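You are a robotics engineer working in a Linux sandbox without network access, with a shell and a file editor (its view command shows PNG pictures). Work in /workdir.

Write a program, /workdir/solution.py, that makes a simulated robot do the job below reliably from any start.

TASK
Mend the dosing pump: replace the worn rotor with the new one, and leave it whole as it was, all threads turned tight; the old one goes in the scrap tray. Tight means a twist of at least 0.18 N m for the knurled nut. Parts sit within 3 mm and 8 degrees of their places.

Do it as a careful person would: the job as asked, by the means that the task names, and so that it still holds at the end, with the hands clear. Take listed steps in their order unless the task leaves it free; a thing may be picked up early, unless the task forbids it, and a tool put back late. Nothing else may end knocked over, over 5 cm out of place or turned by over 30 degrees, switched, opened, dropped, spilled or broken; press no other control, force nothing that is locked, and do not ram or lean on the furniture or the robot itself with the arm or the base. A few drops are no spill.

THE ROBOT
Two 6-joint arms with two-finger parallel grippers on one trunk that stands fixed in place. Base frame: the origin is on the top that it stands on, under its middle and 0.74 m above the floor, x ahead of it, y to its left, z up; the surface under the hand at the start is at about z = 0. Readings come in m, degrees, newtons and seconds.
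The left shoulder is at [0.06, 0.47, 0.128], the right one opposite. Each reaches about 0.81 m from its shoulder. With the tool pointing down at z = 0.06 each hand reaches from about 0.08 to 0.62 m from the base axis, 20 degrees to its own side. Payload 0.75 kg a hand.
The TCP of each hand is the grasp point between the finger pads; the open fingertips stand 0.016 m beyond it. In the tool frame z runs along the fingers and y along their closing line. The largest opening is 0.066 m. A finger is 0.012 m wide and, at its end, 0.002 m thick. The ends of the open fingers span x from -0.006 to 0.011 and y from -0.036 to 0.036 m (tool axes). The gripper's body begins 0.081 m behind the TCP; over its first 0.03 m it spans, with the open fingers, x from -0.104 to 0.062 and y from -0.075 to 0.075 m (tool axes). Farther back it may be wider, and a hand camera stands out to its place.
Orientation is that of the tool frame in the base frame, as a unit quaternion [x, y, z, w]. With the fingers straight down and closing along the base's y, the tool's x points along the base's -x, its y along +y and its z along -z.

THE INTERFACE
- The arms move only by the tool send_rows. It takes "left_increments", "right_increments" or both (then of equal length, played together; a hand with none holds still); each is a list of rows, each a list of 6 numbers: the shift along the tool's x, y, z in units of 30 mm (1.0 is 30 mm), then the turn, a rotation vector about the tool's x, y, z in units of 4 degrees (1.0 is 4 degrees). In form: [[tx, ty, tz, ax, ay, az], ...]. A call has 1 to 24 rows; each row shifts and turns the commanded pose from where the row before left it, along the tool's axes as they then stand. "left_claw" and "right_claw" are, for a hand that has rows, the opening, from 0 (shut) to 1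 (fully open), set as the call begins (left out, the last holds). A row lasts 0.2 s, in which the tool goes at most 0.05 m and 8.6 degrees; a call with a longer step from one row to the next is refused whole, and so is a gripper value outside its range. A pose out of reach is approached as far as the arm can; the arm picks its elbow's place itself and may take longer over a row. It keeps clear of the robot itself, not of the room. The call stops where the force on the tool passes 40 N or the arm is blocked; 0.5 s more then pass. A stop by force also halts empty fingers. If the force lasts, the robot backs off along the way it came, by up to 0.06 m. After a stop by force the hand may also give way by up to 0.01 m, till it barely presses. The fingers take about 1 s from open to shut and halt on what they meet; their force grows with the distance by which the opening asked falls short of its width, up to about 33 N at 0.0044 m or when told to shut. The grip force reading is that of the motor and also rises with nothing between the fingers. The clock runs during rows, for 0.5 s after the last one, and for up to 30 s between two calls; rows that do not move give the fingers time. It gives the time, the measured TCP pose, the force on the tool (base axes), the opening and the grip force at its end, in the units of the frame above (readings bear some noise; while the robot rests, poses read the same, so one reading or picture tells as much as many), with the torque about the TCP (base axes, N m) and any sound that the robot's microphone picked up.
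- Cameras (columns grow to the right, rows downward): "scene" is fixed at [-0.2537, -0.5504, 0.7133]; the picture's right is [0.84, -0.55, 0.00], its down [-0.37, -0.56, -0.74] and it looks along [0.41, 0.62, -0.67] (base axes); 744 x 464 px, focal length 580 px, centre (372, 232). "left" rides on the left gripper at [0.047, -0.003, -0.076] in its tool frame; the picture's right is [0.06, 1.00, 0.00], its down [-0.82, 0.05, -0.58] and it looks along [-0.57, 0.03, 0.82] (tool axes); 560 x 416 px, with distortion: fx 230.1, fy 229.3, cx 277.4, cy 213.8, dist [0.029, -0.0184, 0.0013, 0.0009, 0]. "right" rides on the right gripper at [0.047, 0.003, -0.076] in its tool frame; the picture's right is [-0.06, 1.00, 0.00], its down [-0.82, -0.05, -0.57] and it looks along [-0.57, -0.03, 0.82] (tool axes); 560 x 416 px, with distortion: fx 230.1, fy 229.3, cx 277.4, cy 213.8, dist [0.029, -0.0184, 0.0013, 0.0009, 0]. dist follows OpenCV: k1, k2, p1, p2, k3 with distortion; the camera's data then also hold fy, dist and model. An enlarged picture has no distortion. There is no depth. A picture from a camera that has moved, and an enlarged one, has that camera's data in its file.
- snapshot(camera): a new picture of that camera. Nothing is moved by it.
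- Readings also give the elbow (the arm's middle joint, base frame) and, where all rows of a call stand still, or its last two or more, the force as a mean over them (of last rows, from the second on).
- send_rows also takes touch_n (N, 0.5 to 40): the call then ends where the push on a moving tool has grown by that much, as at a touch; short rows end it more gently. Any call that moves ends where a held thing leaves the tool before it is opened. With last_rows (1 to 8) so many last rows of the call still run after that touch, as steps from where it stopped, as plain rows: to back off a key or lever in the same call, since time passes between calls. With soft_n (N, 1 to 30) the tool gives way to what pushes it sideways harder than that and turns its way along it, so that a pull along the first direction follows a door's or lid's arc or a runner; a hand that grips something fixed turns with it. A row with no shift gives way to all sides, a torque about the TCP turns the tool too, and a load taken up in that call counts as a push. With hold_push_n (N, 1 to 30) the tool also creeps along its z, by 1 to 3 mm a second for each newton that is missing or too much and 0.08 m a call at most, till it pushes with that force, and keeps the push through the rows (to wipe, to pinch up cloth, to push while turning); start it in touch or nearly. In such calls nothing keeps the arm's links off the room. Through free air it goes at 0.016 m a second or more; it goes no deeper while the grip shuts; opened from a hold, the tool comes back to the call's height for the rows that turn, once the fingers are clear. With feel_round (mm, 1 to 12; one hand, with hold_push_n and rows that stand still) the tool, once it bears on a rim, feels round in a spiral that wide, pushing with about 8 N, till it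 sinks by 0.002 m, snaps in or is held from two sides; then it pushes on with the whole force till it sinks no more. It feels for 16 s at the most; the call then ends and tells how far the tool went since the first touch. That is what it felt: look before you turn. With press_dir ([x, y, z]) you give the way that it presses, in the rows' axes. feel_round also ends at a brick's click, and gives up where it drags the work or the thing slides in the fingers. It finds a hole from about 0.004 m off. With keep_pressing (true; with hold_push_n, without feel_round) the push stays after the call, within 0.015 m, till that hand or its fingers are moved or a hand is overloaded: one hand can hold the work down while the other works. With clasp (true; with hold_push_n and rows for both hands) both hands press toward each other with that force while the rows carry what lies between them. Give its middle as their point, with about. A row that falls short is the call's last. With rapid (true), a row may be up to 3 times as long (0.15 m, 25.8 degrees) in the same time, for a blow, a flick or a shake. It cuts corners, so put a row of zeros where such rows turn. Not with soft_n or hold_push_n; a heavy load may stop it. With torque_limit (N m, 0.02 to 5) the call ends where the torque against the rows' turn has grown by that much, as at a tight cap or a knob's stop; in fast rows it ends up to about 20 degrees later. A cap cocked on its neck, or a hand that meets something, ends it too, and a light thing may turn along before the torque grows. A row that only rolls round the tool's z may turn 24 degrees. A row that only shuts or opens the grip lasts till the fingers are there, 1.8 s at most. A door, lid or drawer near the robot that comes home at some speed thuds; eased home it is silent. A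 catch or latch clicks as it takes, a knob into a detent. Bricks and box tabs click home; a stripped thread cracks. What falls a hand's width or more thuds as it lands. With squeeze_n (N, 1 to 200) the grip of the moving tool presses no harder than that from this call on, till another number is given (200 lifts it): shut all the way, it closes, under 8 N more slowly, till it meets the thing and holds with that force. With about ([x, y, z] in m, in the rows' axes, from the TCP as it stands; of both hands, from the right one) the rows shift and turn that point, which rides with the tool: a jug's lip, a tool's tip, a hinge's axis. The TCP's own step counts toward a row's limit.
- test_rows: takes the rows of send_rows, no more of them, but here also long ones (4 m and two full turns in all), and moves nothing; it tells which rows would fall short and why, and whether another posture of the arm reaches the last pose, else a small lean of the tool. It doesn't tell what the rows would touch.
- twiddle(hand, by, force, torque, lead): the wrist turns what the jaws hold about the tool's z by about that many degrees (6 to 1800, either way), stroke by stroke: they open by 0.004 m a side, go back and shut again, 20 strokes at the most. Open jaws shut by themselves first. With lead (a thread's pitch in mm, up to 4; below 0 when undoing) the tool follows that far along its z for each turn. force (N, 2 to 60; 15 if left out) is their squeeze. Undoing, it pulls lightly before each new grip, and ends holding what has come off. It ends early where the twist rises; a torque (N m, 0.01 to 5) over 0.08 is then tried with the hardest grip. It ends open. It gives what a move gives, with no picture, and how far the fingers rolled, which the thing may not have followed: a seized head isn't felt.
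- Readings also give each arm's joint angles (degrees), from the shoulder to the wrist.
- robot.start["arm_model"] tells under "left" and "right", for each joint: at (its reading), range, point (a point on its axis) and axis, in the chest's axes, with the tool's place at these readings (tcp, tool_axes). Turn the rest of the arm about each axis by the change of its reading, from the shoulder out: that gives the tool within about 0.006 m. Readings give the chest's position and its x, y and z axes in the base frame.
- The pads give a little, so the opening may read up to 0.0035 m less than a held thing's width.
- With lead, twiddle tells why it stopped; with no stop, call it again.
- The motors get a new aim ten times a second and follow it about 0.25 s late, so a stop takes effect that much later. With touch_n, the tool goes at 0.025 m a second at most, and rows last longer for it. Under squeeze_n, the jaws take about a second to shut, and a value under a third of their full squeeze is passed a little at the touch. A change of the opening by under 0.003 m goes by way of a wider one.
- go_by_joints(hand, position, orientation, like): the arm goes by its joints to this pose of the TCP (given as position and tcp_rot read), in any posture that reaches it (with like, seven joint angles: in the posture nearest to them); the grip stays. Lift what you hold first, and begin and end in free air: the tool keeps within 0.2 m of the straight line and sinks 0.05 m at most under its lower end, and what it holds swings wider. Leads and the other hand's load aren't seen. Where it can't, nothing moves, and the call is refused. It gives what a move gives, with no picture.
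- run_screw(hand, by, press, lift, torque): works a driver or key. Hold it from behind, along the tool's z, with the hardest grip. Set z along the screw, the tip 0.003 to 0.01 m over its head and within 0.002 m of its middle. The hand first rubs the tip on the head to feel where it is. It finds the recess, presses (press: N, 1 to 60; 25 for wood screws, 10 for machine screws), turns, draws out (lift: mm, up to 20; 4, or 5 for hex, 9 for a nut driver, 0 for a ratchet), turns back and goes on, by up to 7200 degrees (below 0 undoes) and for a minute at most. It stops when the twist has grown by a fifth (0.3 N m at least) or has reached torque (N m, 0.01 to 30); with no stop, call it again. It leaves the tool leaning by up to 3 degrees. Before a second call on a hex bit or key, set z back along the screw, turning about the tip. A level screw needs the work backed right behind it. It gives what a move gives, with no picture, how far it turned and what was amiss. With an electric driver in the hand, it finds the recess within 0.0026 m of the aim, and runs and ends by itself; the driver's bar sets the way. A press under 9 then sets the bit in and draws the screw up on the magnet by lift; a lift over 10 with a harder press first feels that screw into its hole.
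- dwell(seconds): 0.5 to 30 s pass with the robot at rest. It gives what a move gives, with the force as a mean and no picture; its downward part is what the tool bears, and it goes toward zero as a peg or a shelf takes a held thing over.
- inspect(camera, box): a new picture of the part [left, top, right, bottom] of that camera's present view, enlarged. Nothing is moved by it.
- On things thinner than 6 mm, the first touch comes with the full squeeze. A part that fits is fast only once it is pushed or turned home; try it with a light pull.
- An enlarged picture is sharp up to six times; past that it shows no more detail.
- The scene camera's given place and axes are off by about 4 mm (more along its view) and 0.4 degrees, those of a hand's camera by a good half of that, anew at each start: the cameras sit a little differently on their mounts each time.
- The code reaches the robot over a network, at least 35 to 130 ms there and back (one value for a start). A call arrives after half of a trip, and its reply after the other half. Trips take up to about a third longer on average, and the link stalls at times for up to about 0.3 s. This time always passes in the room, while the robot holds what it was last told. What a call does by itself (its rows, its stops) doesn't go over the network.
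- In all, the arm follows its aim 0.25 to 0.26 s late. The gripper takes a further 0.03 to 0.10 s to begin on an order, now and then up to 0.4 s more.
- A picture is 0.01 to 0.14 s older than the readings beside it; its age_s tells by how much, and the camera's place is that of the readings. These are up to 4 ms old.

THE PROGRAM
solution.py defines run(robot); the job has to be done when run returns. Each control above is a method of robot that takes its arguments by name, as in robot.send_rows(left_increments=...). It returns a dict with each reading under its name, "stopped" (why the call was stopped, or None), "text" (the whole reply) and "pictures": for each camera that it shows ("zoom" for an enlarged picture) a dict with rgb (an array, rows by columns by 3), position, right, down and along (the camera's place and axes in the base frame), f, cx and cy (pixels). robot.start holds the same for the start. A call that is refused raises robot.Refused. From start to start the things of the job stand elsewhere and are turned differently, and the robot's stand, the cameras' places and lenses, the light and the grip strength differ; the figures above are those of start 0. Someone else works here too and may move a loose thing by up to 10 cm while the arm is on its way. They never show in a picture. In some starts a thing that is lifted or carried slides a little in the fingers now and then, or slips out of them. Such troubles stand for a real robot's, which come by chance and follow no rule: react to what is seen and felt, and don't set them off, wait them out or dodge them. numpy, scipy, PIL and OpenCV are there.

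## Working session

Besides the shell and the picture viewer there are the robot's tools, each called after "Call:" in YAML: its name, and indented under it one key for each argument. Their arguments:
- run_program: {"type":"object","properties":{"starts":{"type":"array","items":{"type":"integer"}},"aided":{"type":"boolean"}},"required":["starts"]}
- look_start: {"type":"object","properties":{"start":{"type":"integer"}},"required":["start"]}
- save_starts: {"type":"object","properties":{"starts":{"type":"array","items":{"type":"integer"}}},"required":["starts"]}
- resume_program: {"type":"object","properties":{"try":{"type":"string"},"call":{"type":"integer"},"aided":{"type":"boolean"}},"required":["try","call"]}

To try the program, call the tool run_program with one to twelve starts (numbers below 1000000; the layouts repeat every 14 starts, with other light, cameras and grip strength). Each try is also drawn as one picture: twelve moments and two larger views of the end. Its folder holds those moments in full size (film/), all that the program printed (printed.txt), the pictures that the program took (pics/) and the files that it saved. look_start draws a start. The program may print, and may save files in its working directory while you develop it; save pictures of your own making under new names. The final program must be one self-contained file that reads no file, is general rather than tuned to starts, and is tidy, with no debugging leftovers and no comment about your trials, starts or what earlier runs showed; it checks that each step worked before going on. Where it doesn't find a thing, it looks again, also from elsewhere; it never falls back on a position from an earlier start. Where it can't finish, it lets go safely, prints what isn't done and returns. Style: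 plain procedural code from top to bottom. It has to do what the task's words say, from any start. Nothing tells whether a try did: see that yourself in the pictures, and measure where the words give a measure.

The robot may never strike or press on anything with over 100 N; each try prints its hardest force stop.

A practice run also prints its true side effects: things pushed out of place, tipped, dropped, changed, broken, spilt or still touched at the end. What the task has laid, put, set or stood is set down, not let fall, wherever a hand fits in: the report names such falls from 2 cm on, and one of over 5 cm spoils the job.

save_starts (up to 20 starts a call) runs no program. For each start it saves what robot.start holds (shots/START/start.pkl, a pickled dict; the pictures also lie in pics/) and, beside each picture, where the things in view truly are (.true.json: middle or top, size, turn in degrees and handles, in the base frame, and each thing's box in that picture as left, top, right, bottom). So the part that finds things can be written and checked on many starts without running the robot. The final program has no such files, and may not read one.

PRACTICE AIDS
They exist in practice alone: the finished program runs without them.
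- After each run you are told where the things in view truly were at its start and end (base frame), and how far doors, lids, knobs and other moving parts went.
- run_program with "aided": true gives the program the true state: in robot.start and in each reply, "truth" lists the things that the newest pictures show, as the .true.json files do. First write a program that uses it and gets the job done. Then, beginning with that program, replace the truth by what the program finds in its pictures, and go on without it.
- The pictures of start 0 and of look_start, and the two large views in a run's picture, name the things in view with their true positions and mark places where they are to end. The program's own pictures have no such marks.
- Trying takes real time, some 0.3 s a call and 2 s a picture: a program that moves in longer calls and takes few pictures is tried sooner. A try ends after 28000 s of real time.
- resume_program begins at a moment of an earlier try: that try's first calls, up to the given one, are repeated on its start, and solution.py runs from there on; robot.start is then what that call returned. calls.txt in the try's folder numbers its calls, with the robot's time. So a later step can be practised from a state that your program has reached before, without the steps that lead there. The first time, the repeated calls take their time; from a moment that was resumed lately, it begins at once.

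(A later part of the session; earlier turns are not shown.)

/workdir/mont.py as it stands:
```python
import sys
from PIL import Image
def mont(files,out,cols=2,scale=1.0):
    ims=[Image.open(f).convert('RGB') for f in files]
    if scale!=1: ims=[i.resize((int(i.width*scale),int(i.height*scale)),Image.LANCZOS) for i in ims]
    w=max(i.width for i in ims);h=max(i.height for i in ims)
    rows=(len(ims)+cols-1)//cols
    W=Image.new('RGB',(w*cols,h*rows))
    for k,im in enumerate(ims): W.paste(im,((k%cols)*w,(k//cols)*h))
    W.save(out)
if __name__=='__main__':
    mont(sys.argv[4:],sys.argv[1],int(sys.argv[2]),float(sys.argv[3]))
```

View /workdir/m.png

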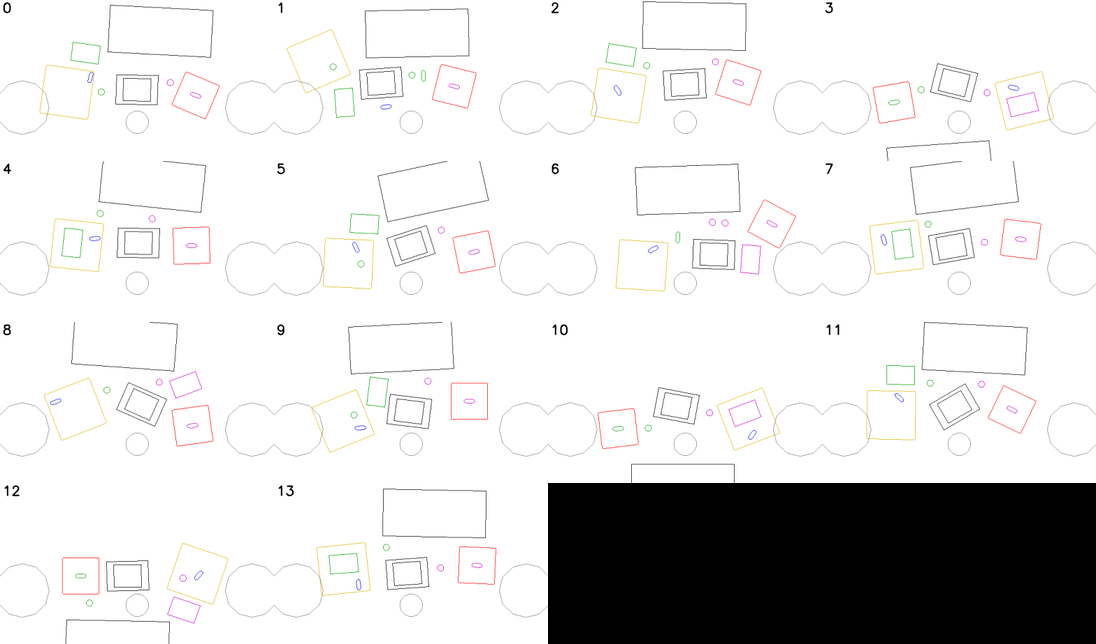

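```bash
cd /workdir/runs/023_start0; ls pics | grep png | head -12 | tr '\n' ' '; head -8 calls.txt; python3 ../../mont.py /workdir/m.png 2 .8 pics/004_zoom.png o/0099_*.jpg o/0117_*.jpg o/0012_*.jpg; cat pics/004_zoom.json
```

```text
000_left.png 000_right.png 000_scene.png 004_zoom.png 005_zoom.png 006_zoom.png 007_zoom.png 008_zoom.png 014_zoom.png 015_zoom.png 016_zoom.png 017_zoom.png 1 4.6 s send_rows
2 8.5 s send_rows
3 8.6 s inspect
4 11.7 s inspect
5 12.6 s inspect
6 13.3 s inspect
7 13.8 s inspect
8 19.8 s send_rows
{"position": [-0.2537, -0.5504, 0.7133], "right": [0.8355, -0.5494, 0.0], "down": [-0.3688, -0.5609, -0.7412], "along": [0.4072, 0.6193, -0.6713], "f": 709.2, "cx": 343.9, "cy": 180.1, "age_s": 0.126}
```

View /workdir/m.png

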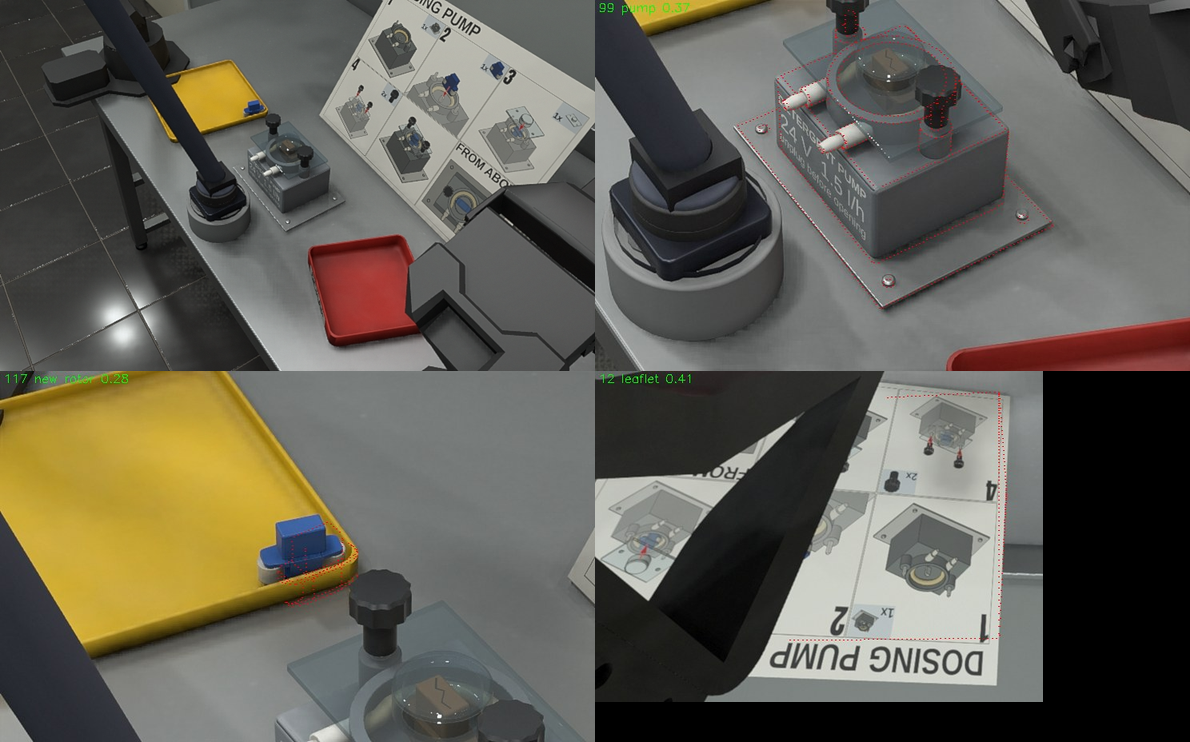

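```bash
cd /workdir/runs/023_start0; grep -v ' \. [lr] \|< move\|measure_hand\|see pump' log.txt | awk -F'[# ]' '$2>=140 && $2<=465' | cut -c1-150 | sed 's/ 0s / /'
```

```text
#140 259s   < go_to_nut (right 140 -140)
#141   < settle miss [ 0.5  0.4  1.5  0.2 -0.3 -0. ]
#142 265s   < stroke 279 deg z 88.77 twist 0.03 wrist -139
#148 273s   < settle miss [ 0.  -1.1  1.4  0.1  0.1  0.1]
#149 277s   < stroke 278 deg z 89.55 twist 0.00 wrist -140
#155 285s   < settle miss [ 0.6 -1.   1.4  0.  -0.1 -0.2]
#156 289s   < stroke 279 deg z 90.32 twist -0.06 wrist -140
#162 298s   < settle miss [ 0.9  0.8 -2.6 -0.3  0.3  0.1]
#163 302s   < stroke 279 deg z 91.10 twist -0.06 wrist -139
#166 307s   < settle miss [-0.4 -0.6 -0.  -0.1 -0.2  0.4]
#167 312s   < stroke 279 deg z 91.87 twist 0.00 wrist -139
#170 317s   < settle miss [ 0.3 -0.5 -0.2  0.1 -0.3  0.2]
#171 321s   < stroke 279 deg z 92.64 twist -0.03 wrist -140
#176 328s   < settle miss [ 0.6  0.2 -0.3 -0.1  0.1  0.2]
#177 332s   < stroke 279 deg z 93.42 twist -0.08 wrist -140
#179   < settle miss [-0.6 -0.1  0.5 -0.1  0.1 -0. ]
#180 341s   < stroke 278 deg z 94.00 twist -0.02 wrist -139
#182   < settle miss [-0.6  0.3  0.3 -0.2  0.2 -0. ]
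#183 351s   < stroke 278 deg z 94.00 twist 0.01 wrist -139
#185   < settle miss [-0.  -0.3 -0.3 -0.1 -0.5  0. ]
#186   see nut 0.79/1.00 [132.5 -48.9 94.2 y-97.8 t0.1] moved [0.4 0.  0.2] [ 0.  -0.1 -7.4] off[-0.5 -2.9 -0.1] -6
#186  < plan (right [0.0 0.0 28.0 y150.0 t0.0] [182.5 -138.5 0.0 y-91.4 t0.0])
#186  > take right nut [0.0 0.0 28.0 y150.0 t0.0]
#186   > calibrate right
#187 357s   > travel right [132.5 -48.5 177.0 y58.6 t0.0]
#191 362s   < settle miss [ 0.   0.  -2.   0.  -0.5 -0.1]
#197 367s   < settle miss [-0.6  0.9  1.6  0.  -0.  -0.1]
#202    see nut 0.78/0.94 [132.1 -48.6 123.3 y-95.5 t2.5] moved [ 0.4 -0.1  1.3] [ 0.8 -2.6 -5.1] off[-0.1 -3.   1. ] -5
#202   < check_grasp grasp [ 0.3  0.2 -3.2  1.8  1.9  4.1]
#202  > put_down right [182.5 -138.5 0.0 y-91.4 t0.0]
#202   > travel right [182.8 -138.2 49.8 y62.8 t2.6]
#206    see nut 0.79/0.94 [181.4 -140.2 22.8 y-91.3 t0.4] moved [-0.  0.  0.] [ 0.   0.1 -0.9] off[-0.5 -2.2  0.5] -5
#206   < check_grasp grasp [ 0.3  0.2 -3.2  1.8  1.9  4. ]
#208 381s   < settle miss [-0.5 -0.  -1.   0.3 -0.6  0.1]
#212   see nut 0.80/1.00 [180.9 -138.8 0.7 y-91.1 t0.2] moved [ 0.3 -0.5  0.7] [-0.1 -0.2 -0.5] off[-0.  -2.8  0.5] -5
#212  STEP 2 set_aside nut real 496
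#212  > unscrew nut
#212   > go_to_nut nut -1
#212    > calibrate left
#213 390s    > travel left [134.7 43.5 156.0 y139.9 t0.0]
#213 390s     > travel right [280.0 -469.9 300.0 y-0.0 t0.0]
#222 409s    < settle miss [-0.1  0.1 -1.2 -0.  -0.1 -0.1]
#223 411s   < go_to_nut (left 140 -140)
#224   < settle miss [-0.5  0.3 -0.1  0.1 -0.2 -0. ]
#225 416s   < stroke 280 deg z 88.78 twist -0.07 wrist -140
#227   < settle miss [-0.1 -0.6  1.   0.1 -0.1 -0. ]
#228 425s   < stroke 278 deg z 89.55 twist -0.05 wrist -139
#230   < settle miss [ 0.3 -0.1  1.6 -0.   0.2 -0. ]
#231 434s   < stroke 278 deg z 90.32 twist 0.03 wrist -139
#235 440s   < settle miss [ 0.  -0.7 -0.8  0.1 -0.   0.4]
#236 444s   < stroke 279 deg z 91.10 twist 0.02 wrist -140
#240 451s   < settle miss [ 0.2  0.4  1.6  0.1 -0.   0.2]
#241 455s   < stroke 278 deg z 91.87 twist -0.04 wrist -139
#246 462s   < settle miss [-0.2  0.8 -0.3  0.   0.2 -0. ]
#247 466s   < stroke 278 deg z 92.64 twist -0.06 wrist -139
#249   < settle miss [-0.2  0.4  0.   0.2  0.3  0. ]
#250 476s   < stroke 278 deg z 93.42 twist 0.01 wrist -139
#252   < settle miss [-0.4  0.1  0.   0.3  0.3  0. ]
#253 485s   < stroke 279 deg z 94.00 twist 0.00 wrist -140
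#255   < settle miss [-0.5 -0.2  0.3  0.2  0.6  0. ]
#256 494s   < stroke 280 deg z 94.00 twist 0.03 wrist -140
#258   < settle miss [ 0.3  0.2 -1.1 -0.6 -0.5  0. ]
#259   see nut 0.75/1.00 [135.3 43.7 94.2 y-92.0 t0.2] moved [-0.7  0.3  0.2] [-0.1 -0.2 -1.5] off[ 1.4 -2.3 -0. ] -6
#259  < plan (left [0.0 0.0 28.0 y30.0 t0.0] [125.1 152.9 0.0 y-91.5 t0.0])
#259  > take left nut [0.0 0.0 28.0 y30.0 t0.0]
#259   > calibrate left
#260 500s   > travel left [135.1 42.9 177.0 y-61.5 t0.0]
#265 505s   < settle miss [ 0.  -0.4  0.5 -0.1  0.2 -0.2]
#267 507s   < settle miss [ 0.2 -0.2  0.5 -0.1  0.5 -0.1]
#272    see nut 0.69/0.97 [134.6 45.6 119.4 y-92.6 t0.5] moved [0.4 0.1 0.3] [ 0.7 -0.5 -2. ] off[ 0.5 -2.4  0.2] -6
#272   < check_grasp grasp [ 0.1 -0.1 -2.2 -0.4 -1.2  1. ]
#272  > put_down left [125.1 152.9 0.0 y-91.5 t0.0]
#272   > travel left [125.2 153.0 50.8 y-60.4 t1.3]
#276    see nut 0.70/0.97 [124.7 154.8 24.3 y-91.3 t0.6] moved [-0.  0. -0.] [ 0.   0.  -0.9] off[-0.2 -2.4  1. ] -5
#276   < check_grasp grasp [ 0.1 -0.1 -2.2 -0.4 -1.2  1. ]
#277 520s   < settle miss [ 0.1  0.2  0.1  0.3  0.  -0.2]
#281   see nut 0.71/1.00 [124.4 153.0 0.4 y-91.1 t0.1] moved [-0.2 -0.5  0.4] [-0.   0.1 -0.9] off[-0.6 -2.   0.2] -5
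#281  STEP 3 set_aside cover real 625
#281  < plan (left [0.0 0.0 22.0 y90.0 t0.0] [283.9 197.3 0.0 y82.1 t0.0])
#281  > take left cover [0.0 0.0 22.0 y90.0 t0.0]
#281   > calibrate left
#282 529s   > travel left [133.9 -2.7 161.0 y-1.5 t0.0]
#288 538s   < settle miss [ 0.4 -0.2  2.  -0.1  0.2  0.3]
#294 543s   < settle miss [-0.7 -0.9  0.3  0.3  0.  -0.1]
#299    see cover 0.51/0.81 [133.6 -3.2 110.9 y-91.6 t0.3] moved [ 1.  -0.  -0.2] [ 0.  0. -0.] off[ 0.6 -3.3 -0.3] -1
#299   < check_grasp grasp [ 0.8 -0.  -1.  -0.1 -0.2  0.2]
#299  > put_down left [283.9 197.3 0.0 y82.1 t0.0]
#299   > travel left [283.1 197.4 46.0 y172.3 t0.3]
#304    see cover 0.59/0.81 [283.8 197.6 26.3 y82.2 t0.4] moved [-0.  -0.  -0.1] [-0.3  0.  -0. ] off[ 1.7 -2.4  1. ] 0
#304   < check_grasp grasp [ 0.7 -0.  -0.9 -0.2  0.1  0.2]
#305 564s   < settle miss [ 1.2 -0.4  0.4 -0.1  0.   0. ]
#309   see cover 0.89/0.89 [285.7 196.0 0.5 y81.7 t0.5] moved [-0.3  0.3  0.5] [ 0.5  0.2 -0.1] off[ 1.8 -2.   0.3] -0
#309  STEP 4 scrap worn rotor real 668
#309  < plan (right [0.0 0.0 34.0 y90.0 t0.0] [113.1 -236.2 4.0 y66.4 t0.0])
#309  > take right worn rotor [0.0 0.0 34.0 y90.0 t0.0]
#309   > calibrate right
#310 573s   > travel right [134.0 -2.8 155.0 y-1.5 t0.0]
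#310 573s    > travel left [280.0 470.1 300.0 y-0.0 t0.0]
#318 591s   < settle miss [ 0.3  0.8 -0.6 -0.1 -0.1  0. ]
#320 593s   < settle miss [ 0.2  0.7  0.8 -0.1  0.   0. ]
#325    see worn rotor 0.70/0.64 [133.1 -3.7 93.2 y-91.9 t0.9] moved [0.  0.2 0. ] [ 0.  -0.8 -0.4] off[ 0.2 -2.4 -0.2] -1
#325   < check_grasp grasp [-0.6  0.3 -0.9  0.7 -0.   0.4]
#325  > put_down right [113.1 -236.2 4.0 y66.4 t0.0]
#325   > travel right [113.8 -236.2 62.1 y156.8 t0.7]
#331    see worn rotor 0.68/0.63 [114.0 -237.9 28.7 y66.9 t0.9] moved [ 0.1  0.4 -1.2] [-0.8 -0.   0.1] off[-2.3 -1.8  0.3] -1
#331   < check_grasp grasp [-1.5  0.2  0.3  0.7  0.8  0.3]
#334 614s   < settle miss [ 0.   0.1 -2.2  0.3  0.1 -0.2]
#338   see worn rotor 0.61/1.00 [112.6 -237.1 4.4 y67.1 t0.3] moved [-0.6 -0.5  0.4] [-0.3 -0.   0.4] off[-1.5 -2.1  0. ] 0
#338  STEP 5 mount new rotor real 714
#338  < plan (left [0.0 0.0 34.0 y-0.0 t0.0] [133.7 -2.6 66.0 y-91.6 t0.0])
#338  > take left new rotor [0.0 0.0 34.0 y-0.0 t0.0]
#338   > calibrate left
#339 623s   > travel left [184.1 186.9 93.0 y164.1 t0.0]
#339 623s    > travel right [280.0 -469.9 300.0 y-0.0 t0.0]
#345   see new rotor 0.70/0.95 [183.1 188.5 4.3 y164.8 t0.2] moved [ 1.4 -1.3  0.3] [-0.2 -0.   0.7] off[ 0.1 -2.5 -0. ] -0
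#347 641s   < settle miss [ 0.9 -0.1 -1.1 -0.4  0.1 -0. ]
#348   see new rotor 0.73/0.94 [183.4 188.4 4.6 y164.9 t0.1] moved [-0.3  0.1  0.2] [0.1 0.1 0. ] off[ 0.4 -2.6  0.2] -0
#353 646s   < settle miss [-0.9 -0.4  0.9  0.3 -0.1 -0.2]
#354   see new rotor 0.73/0.94 [183.3 188.4 4.7 y164.9 t0.0] moved [0.1 0.  0.2] [ 0.  -0.   0.1] off[ 0.3 -2.6  0.4] -0
#358    see new rotor 0.65/0.63 [183.0 187.5 33.3 y166.0 t0.8] moved [-0.1 -0.   0.1] [-0.4 -0.6  1.3] off[ 1.2 -3.7  0.9] 1
#358   < check_grasp grasp [ 0.2  0.5 -1.4  0.2 -0.4 -1.3]
#358  > insert left [0.0 0.0 66.0 y-0.0 t0.0] 80
#358   > travel left [133.1 -2.8 137.6 y-92.8 t0.5]
#365    see new rotor 0.63/0.63 [134.3 -3.3 86.9 y-91.7 t0.8] moved [ 0.2 -0.2  0.2] [-0.2 -0.9 -0.2] off[ 1.4 -3.1  0.6] 0
#365   < check_grasp grasp [ 0.5  0.4 -1.6  0.3 -1.3 -1. ]
#369 667s   < settle miss [-0.1  0.3 -0.1  0.1  0.1  0. ]
#379    see new rotor 0.60/0.65 [134.3 -1.3 85.6 y-91.5 t0.4] moved [ 0.1 -0.   0. ] [ 0.1 -0.2  0.2] off[ 1.3 -2.4 -0.7] 0
#379   < check_grasp grasp [ 0.6  0.4 -1.6  0.2 -1.6 -1.2]
#383 678s   < settle miss [ 0.9  0.1  1.8 -0.2  0.1 -0. ]
#386    see new rotor 0.75/0.23 [133.6 -3.3 66.7 y-92.1 t0.7] moved [-0.1 -0.3  0.5] [ 0.3 -0.4 -0.5] off[ 0.5 -2.1  0.3] -0
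#386   < check_grasp grasp [ 1.  -0.2 -2.1 -0.1 -2.  -0.7]
#388 685s   > check_seated left new rotor
#390    see new rotor 0.63/0.21 [134.0 -2.4 66.2 y-92.3 t0.2] moved [ 0.1 -0.2  0.2] [-0.1 -0.2 -0.8] off[ 1.  -2.3 -0.2] -0
#390  STEP 6 mount cover real 772
#390  < plan (left [0.0 0.0 22.0 y-90.0 t0.0] [134.1 -2.3 84.0 y-91.5 t0.0])
#390  > take left cover [0.0 0.0 22.0 y-90.0 t0.0]
#390   > calibrate left
#391 688s   > travel left [285.7 196.0 77.5 y-8.3 t0.0]
#396   see cover 0.90/0.92 [284.5 195.7 1.2 y81.8 t0.3] moved [-0.5  1.2  0.7] [-0.3  0.   0. ] off[ 0.4 -2.3  1. ] -0
#398 700s   < settle miss [-0.2 -0.3  0.3  0.1 -0.1  0.2]
#399   see cover 0.79/0.87 [284.4 196.3 0.5 y81.7 t0.3] moved [ 0.6  0.2 -0.7] [-0.3 -0.  -0. ] off[ 0.3 -1.7  0.2] -0
#404 705s   < settle miss [-0.7 -0.1  0.5 -0.1 -0.1  0. ]
#405   see cover 0.61/0.81 [284.1 196.2 0.6 y81.9 t0.1] moved [-0.1  0.2  0.1] [-0.1 -0.1  0.1] off[ 0.1 -1.8  0.3] -0
#409    see cover 0.62/0.81 [284.6 195.7 29.7 y81.7 t0.3] moved [ 0.  -0.1  0.2] [-0.3 -0.  -0.1] off[-0.4 -2.3  0.5] -0
#409   < check_grasp grasp [ 1.  -0.  -0.8  0.  -0.2 -0.3]
#409  > insert left [0.0 0.0 84.0 y0.0 t0.0] 100
#409   > travel left [133.1 -2.3 146.2 y178.2 t0.2]
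#416    see cover 0.48/0.81 [132.7 -4.7 108.0 y-91.6 t0.4] moved [ 0.1 -0.1 -0.1] [0.2 0.1 0.1] off[ 1.7 -2.7 -0.2] -1
#416   < check_grasp grasp [ 0.8  0.1 -0.7  0.1  0.  -0.4]
#420 728s   < settle miss [-0.2 -0.3 -0.3  0.   0.1  0.1]
#426    see cover 0.54/0.80 [133.4 -2.4 83.4 y-91.5 t0.5] moved [-0.1 -0.   0. ] [-0.4 -0.  -0.2] off[ 1.5 -2.3 -0.8] -1
#426   < check_grasp grasp [ 0.9  0.  -0.8  0.1 -0.4 -0.3]
#428 738s   > check_seated left cover
#430    see cover 0.59/0.84 [133.0 -2.3 82.9 y-91.6 t0.6] moved [-0.4 -1.1 -1.1] [-0.6  0.2 -0.1] off[ 1.1 -2.3 -1.3] -1
#430  STEP 7 mount nut real 827
#430  < plan (right [0.0 0.0 28.0 y30.0 t0.0] [132.9 -48.6 94.0 y-91.5 t0.0])
#430  > take right nut [0.0 0.0 28.0 y30.0 t0.0]
#430   > calibrate right
#431 741s   > travel right [180.9 -138.8 83.7 y-61.1 t0.0]
#431 741s    > travel left [280.0 470.1 300.0 y-0.0 t0.0]
#438   see nut 0.87/1.00 [180.8 -138.1 0.7 y-91.1 t0.1] moved [-0.7 -0.1 -0. ] [ 0.  -0.1 -1. ] off[-0.2 -2.1  0.5] -5
#440 762s   < settle miss [-0.4 -0.7  1.8  0.3 -0.1  0.2]
#441   see nut 0.79/1.00 [180.6 -138.6 0.7 y-91.4 t0.1] moved [ 0.5 -0.2 -0. ] [-0.  -0.1 -1.3] off[-0.4 -2.6  0.4] -5
#446 767s   < settle miss [ 0.  -0.1  1.9  0.2 -0.1 -0.3]
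#447   see nut 0.73/1.00 [180.7 -138.6 0.5 y-91.1 t0.2] moved [ 0.   0.1 -0.2] [-0.  -0.2 -0.7] off[-0.3 -2.6  0.3] -5
#451    see nut 0.81/0.97 [179.5 -138.2 30.1 y-91.4 t0.2] moved [ 0.2 -0.6 -0. ] [-0.1 -0.1 -1.2] off[-0.5 -2.2  0.9] -5
#451   < check_grasp grasp [ 0.2  0.1 -2.  -0.1 -0.1  0.4]
#451  > insert right [46.0 0.0 94.0 y-0.0 t0.0] 100
#451   > travel right [132.9 -48.8 151.0 y-61.1 t0.1]
#457    see nut 0.76/0.97 [133.1 -47.5 106.6 y-91.6 t0.3] moved [0. 0. 0.] [ 0. -0. -1.] off[ 1.  -2.5  0.3] -6
#457   < check_grasp grasp [ 0.2  0.  -2.  -0.1 -0.1  0.4]
#458 783s   < settle miss [ 0.3  0.   0.2 -0.2 -0.3 -0. ]
#461    see nut 0.75/0.97 [133.0 -48.9 93.7 y-91.7 t0.2] moved [0.1 0.  0. ] [ 0.3 -0.4 -1.1] off[ 1.  -2.9 -0.6] -6
#461   < check_grasp grasp [ 0.3 -0.  -2.  -0.1 -0.6  0.5]
#463 789s   > check_seated right nut
#465    see nut 0.79/1.00 [132.8 -48.9 93.3 y-91.8 t0.3] moved [ 0.1  0.  -0.7] [ 0.  -0.3 -1.2] off[ 0.8 -2.8 -0.9] -6
#465  STEP 8 g nut real 879
#465  > tighten nut
#465   > go_to_nut nut 1
#465    > calibrate right
```

```bash
cd /workdir/runs/023_start0; grep  'stroke\|STEP\|see nut' log.txt | awk -F'[# ]' '$2>=465' | cut -c1-120 | sed 's/ 0s / /'; echo; awk -F'[# ]' '$2>=365 && $2<=386' log.txt | grep -v 'see\|check_gr' | cut -c1-170
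```

```text
#465    see nut 0.79/1.00 [132.8 -48.9 93.3 y-91.8 t0.3] moved [ 0.1  0.  -0.7] [ 0.  -0.3 -1.2] off[ 0.8 -2.8 -0.9] 
#465  STEP 8 g nut real 879
#472 804s   < stroke 279 deg z 93.22 twist 0.07 wrist 140
#476 814s   < stroke 280 deg z 92.45 twist 0.07 wrist 140
#479 823s   < stroke 278 deg z 91.67 twist 0.05 wrist 139
#483 833s   < stroke 279 deg z 90.90 twist 0.04 wrist 139
#488 844s   < stroke 279 deg z 90.12 twist -0.01 wrist 140
#493 854s   < stroke 279 deg z 89.35 twist 0.03 wrist 139
#496 863s   < stroke 234 deg z 88.70 twist 0.08 wrist 94
#501 871s   < stroke 9 deg z 88.68 twist 0.04 wrist -130
#502 872s   < stroke 26 deg z 88.60 twist 0.08 wrist -104
#503 873s   < stroke 26 deg z 88.53 twist 0.07 wrist -79
#504 874s   < stroke 26 deg z 88.46 twist 0.07 wrist -52
#505 875s   < stroke 26 deg z 88.39 twist 0.04 wrist -26
#506 876s   < stroke 26 deg z 88.31 twist 0.07 wrist -0
#507 877s   < stroke 26 deg z 88.24 twist 0.11 wrist 26
#508 878s   < stroke 26 deg z 88.17 twist 0.11 wrist 52
#509 879s   < stroke 26 deg z 88.10 twist 0.05 wrist 77
#510 880s   < stroke 26 deg z 88.03 twist 0.10 wrist 103
#511 881s   < stroke 25 deg z 88.00 twist 0.16 wrist 129
#514 887s   < stroke 8 deg z 88.00 twist 0.29 wrist -131
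#515 888s   < stroke 8 deg z 88.00 twist 0.32 wrist -123
#516 889s   < stroke 7 deg z 88.00 twist 0.43 wrist -116
#520    see nut 0.91/1.00 [133.5 -50.0 87.4 y-93.4 t0.3] moved [-0.  -0.  -0.6] [ 0.1 -0.3 -2.8] off[ 1.4 -2.  -0.9] 
#520  STEP 9 mount nut real 985
#529   see nut 0.83/1.00 [123.9 152.5 0.7 y-91.3 t0.1] moved [ 0.5 -0.5  0.3] [ 0.1  0.  -1.1] off[-1.1 -2.5  0.5] -5
#532   see nut 0.75/1.00 [123.9 152.1 0.5 y-91.3 t0.1] moved [ 0.4  0.1 -0.2] [ 0.   0.1 -1. ] off[-1.1 -2.9  0.3] -5
#535   see nut 0.67/1.00 [124.3 152.4 0.1 y-91.1 t0.2] moved [-0.3  0.4 -0.4] [ 0.1  0.1 -0.8] off[-0.8 -2.6 -0.1] -5
#539    see nut 0.68/0.97 [124.6 152.2 28.3 y-91.0 t0.3] moved [0.9 0.3 0.4] [ 0.2 -0.2 -1. ] off[-0.5 -2.7  1. ] -5
#546    see nut 0.68/0.97 [136.5 39.3 112.9 y-91.1 t0.5] moved [ 0.  -0.  -0.1] [-0.  -0.  -0.8] off[ 1.5 -2.6  0.7] 
#553    see nut 0.70/0.97 [135.6 41.8 94.0 y-91.1 t0.3] moved [-0.1 -0.  -0. ] [-0.1  0.2 -1. ] off[ 1.7 -2.3 -0.2] -
#557    see nut 0.74/1.00 [135.3 42.1 94.0 y-91.2 t0.2] moved [-0.1 -0.1 -0. ] [-0.   0.2 -1.1] off[ 1.3 -2.  -0.3] -
#557  STEP 10 g nut real 1042
#565 960s   < stroke 280 deg z 93.22 twist 0.05 wrist 139
#570 971s   < stroke 278 deg z 92.45 twist 0.05 wrist 139
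#573 980s   < stroke 278 deg z 91.68 twist 0.06 wrist 139
#576 990s   < stroke 278 deg z 90.90 twist -0.01 wrist 139
#580 1000s   < stroke 279 deg z 90.13 twist 0.04 wrist 139
#583 1009s   < stroke 278 deg z 89.36 twist 0.01 wrist 139
#586 1019s   < stroke 235 deg z 88.70 twist 0.03 wrist 96
#589 1025s   < stroke 9 deg z 88.68 twist -0.04 wrist -130
#590 1026s   < stroke 26 deg z 88.61 twist 0.00 wrist -103
#591 1027s   < stroke 26 deg z 88.53 twist -0.05 wrist -78
#592 1028s   < stroke 26 deg z 88.46 twist 0.05 wrist -52
#593 1029s   < stroke 26 deg z 88.39 twist 0.02 wrist -26
#594 1030s   < stroke 26 deg z 88.32 twist 0.02 wrist -0
#595 1031s   < stroke 26 deg z 88.25 twist 0.04 wrist 26
#596 1032s   < stroke 26 deg z 88.17 twist 0.02 wrist 52
#597 1033s   < stroke 26 deg z 88.10 twist 0.04 wrist 78
#598 1034s   < stroke 26 deg z 88.03 twist 0.03 wrist 104
#599 1035s   < stroke 25 deg z 88.00 twist 0.17 wrist 129
#604 1043s   < stroke 8 deg z 88.00 twist 0.25 wrist -130
#605 1044s   < stroke 8 deg z 88.00 twist 0.37 wrist -123
#609    see nut 0.76/1.00 [135.5 42.4 87.5 y-87.6 t0.4] moved [-0.1  0.2 -0.5] [-0.2  0.3  2.7] off[ 1.6 -2.7 -0.8] 5
#609  STEP 11 park  real 1161

#366 664s     . l 1  pos [132.9  -0.9 112.4] q [ 81.9  26.4   0.   74.9  -1.7  80.  -10.3] F [-2.7 11.5 -1.3] Mz 0.00 o 10.9 
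#366 664s    < move [133.7 -2.6 111.4 y-92.2 t1.6] for [133.6 -3.0 114.9 y-92.6 t1.4] part [134.2 -2.0 79.0 y-91.1 t0.2]
#367 665s     . l 1  pos [132.6  -0.6 113.1] q [ 81.9  26.3   0.   74.8  -1.7  80.2 -10.7] F [ 0.6 -2.  -7.4] Mz -0.06 o 10.9 
#367 665s    < move [133.4 -2.3 112.1 y-92.6 t1.8] for [133.6 -3.0 114.9 y-92.6 t1.4] part [133.9 -1.6 79.7 y-91.5 t0.4]
#368 666s     . l 1  pos [133.4  -0.9 116.1] q [ 81.7  26.1   0.   74.5  -1.3  80.6 -11.1] F [ 0.1 -4.8 -6. ] Mz -0.01 o 10.9 
#368 666s    < move [134.2 -2.6 115.1 y-92.7 t1.3] for [133.6 -3.0 114.9 y-92.6 t1.4] part [134.5 -2.2 82.7 y-91.6 t0.3]
#369 667s     . l 1  pos [133.1  -1.5 116. ] q [ 81.8  26.3   0.   74.3  -1.5  80.6 -10.8] F [-2.  15.1 -1.8] Mz 0.01 o 10.9 
#369 667s    < move [133.9 -3.2 115.0 y-92.6 t1.5] for [133.6 -3.0 114.9 y-92.6 t1.4] part [134.3 -2.7 82.6 y-91.5 t0.2]
#369 667s   < settle miss [-0.1  0.3 -0.1  0.1  0.1  0. ]
#370 668s    . l 5  pos [132.5  -2.7 112.3] q [ 81.9  26.4   0.   74.9  -1.5  79.5 -10.6] F [ 1.1 -2.6  5.9] Mz 0.01 o 10.9 
#370 668s   < move [133.3 -4.4 111.3 y-92.6 t1.1] for [133.6 -3.0 108.9 y-92.6 t1.4] part [133.7 -4.1 78.9 y-91.5 t0.3]
#371 669s    . l 1  pos [132.6  -1.4 111.9] q [ 81.9  26.4   0.   75.   -1.7  79.8 -10.6] F [  3.2 -16.3  -1.6] Mz 0.01 o 10.9 
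#371 669s   < move [133.4 -3.1 110.9 y-92.5 t1.5] for [133.6 -3.0 110.8 y-92.6 t1.4] part [133.9 -2.5 78.5 y-91.4 t0.1]
#372 670s    . l 1  pos [132.5  -0.9 112.4] q [ 81.9  26.1   0.   75.2  -1.7  79.6 -10.6] F [  2.8 -19.9   0.3] Mz 0.05 o 10.9 
#372 670s   < move [133.3 -2.6 111.4 y-92.5 t1.5] for [133.6 -3.0 110.4 y-92.6 t1.4] part [133.8 -2.1 79.0 y-91.4 t0.1]
#373 671s    . l 1  pos [132.4  -1.5 111.9] q [ 81.9  26.2   0.   75.3  -1.5  79.4 -10.7] F [-0.9  3.4  2.4] Mz 0.01 o 10.9 
#373 671s   < move [133.2 -3.2 110.9 y-92.6 t1.2] for [133.6 -3.0 110.9 y-92.6 t1.4] part [133.7 -2.8 78.5 y-91.5 t0.2]
#374 672s    . l 1  pos [132.8  -1.5 111.8] q [ 81.8  26.2   0.   75.3  -1.5  79.4 -10.8] F [-0.7  2.1  2.9] Mz 0.05 o 10.9 
#374 672s   < move [133.6 -3.2 110.8 y-92.6 t1.2] for [133.6 -3.0 110.4 y-92.6 t1.4] part [134.1 -2.8 78.4 y-91.5 t0.2]
#375 672s    . l 1  pos [132.9  -1.5 111.6] q [ 81.8  26.2   0.   75.3  -1.5  79.4 -10.8] F [-1.2  3.3  1.9] Mz 0.03 o 10.9 
#375 672s   < move [133.7 -3.2 110.6 y-92.6 t1.2] for [133.6 -3.0 110.3 y-92.6 t1.4] part [134.2 -2.8 78.2 y-91.5 t0.2]
#376 673s    . l 1  pos [133.2  -1.2 110. ] q [ 81.7  26.4   0.   75.3  -1.3  79.4 -11.1] F [-2.5 12.4 -2.3] Mz 0.00 o 10.9 
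#376 673s   < move [134.0 -2.9 109.0 y-92.7 t1.3] for [133.6 -3.0 110.1 y-92.6 t1.4] part [134.3 -2.4 76.6 y-91.7 t0.3]
#377 674s    . l 2  pos [133.   -0.3 118.8] q [ 81.8  26.2   0.   73.9  -1.5  81.5 -11. ] F [ 0.9 -4.  -6.8] Mz 0.02 o 10.9 
#377 674s   < move [133.8 -2.0 117.8 y-92.8 t1.9] for [133.6 -3.0 120.4 y-92.6 t1.4] part [134.2 -1.2 85.4 y-91.7 t0.5]
#378 0s   < measure_hand True err [-0.6  0.5 -0.5  1.   0.3 -0.5] [-1.3 -0.9  0.8] pump [134.0 -2.5 0.0 y-91.5 t0.0] off[ 1.  -2.5  0. ] -1
#380 676s     . l 1  pos [132.8  -2.3 116.6] q [ 81.8  26.3   0.   74.1  -1.4  80.7 -10.9] F [ 1.  -0.7  4.9] Mz 0.02 o 10.9 
#380 676s    < move [133.7 -4.0 115.8 y-92.7 t1.5] for [133.6 -3.0 114.9 y-92.7 t1.6] part [134.1 -3.6 83.4 y-91.4 t0.1]
#381 676s     . l 1  pos [132.2  -2.1 115.8] q [ 81.9  26.4   0.   74.1  -1.3  80.7 -11.2] F [  3.4 -15.6  -0.2] Mz 0.02 o 10.9 
#381 676s    < move [133.1 -3.8 115.0 y-93.1 t1.5] for [133.6 -3.0 114.9 y-92.7 t1.6] part [133.4 -3.3 82.6 y-91.9 t0.2]
#382 677s     . l 1  pos [131.9  -0.4 115.2] q [ 81.9  26.1   0.   74.7  -1.3  80.5 -10.9] F [  3.4 -20.5   0.1] Mz 0.01 o 10.9 
#382 677s    < move [132.8 -2.1 114.4 y-92.7 t1.7] for [133.6 -3.0 114.9 y-92.7 t1.6] part [133.1 -1.5 82.0 y-91.5 t0.2]
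#383 678s     . l 1  pos [132.9  -0.3 113.9] q [ 81.9  26.3   0.   74.6  -1.6  80.4 -10.9] F [-2.2 15.8 -2. ] Mz 0.03 o 10.9 
#383 678s    < move [133.8 -2.0 113.1 y-92.7 t1.7] for [133.6 -3.0 114.9 y-92.7 t1.6] part [134.3 -1.4 80.7 y-91.5 t0.2]
#383 678s   < settle miss [ 0.9  0.1  1.8 -0.2  0.1 -0. ]
#384 679s    . l 3  pos [133.   -1.7 110.8] q [ 81.9  26.7   0.   74.6  -1.6  80.1 -10.9] F [-1.2  3.   3. ] Mz -0.01 o 10.9 
#384 679s   < move [133.9 -3.4 110.0 y-92.7 t1.8] for [133.6 -3.0 108.9 y-92.7 t1.6] part [134.3 -2.8 77.6 y-91.5 t0.2]
#385 682s    . l 9  pos [132.6  -2.2  99.4] q [ 81.9  27.    0.   76.3  -1.5  77.8 -10.9] F [ 1.  -5.7  9.8] Mz -0.03 o 10.9 
#385 682s   < move [133.5 -3.9 98.6 y-92.8 t1.5] for [133.6 -3.0 97.9 y-92.7 t1.6] part [134.0 -3.4 66.2 y-91.6 t0.2]
```

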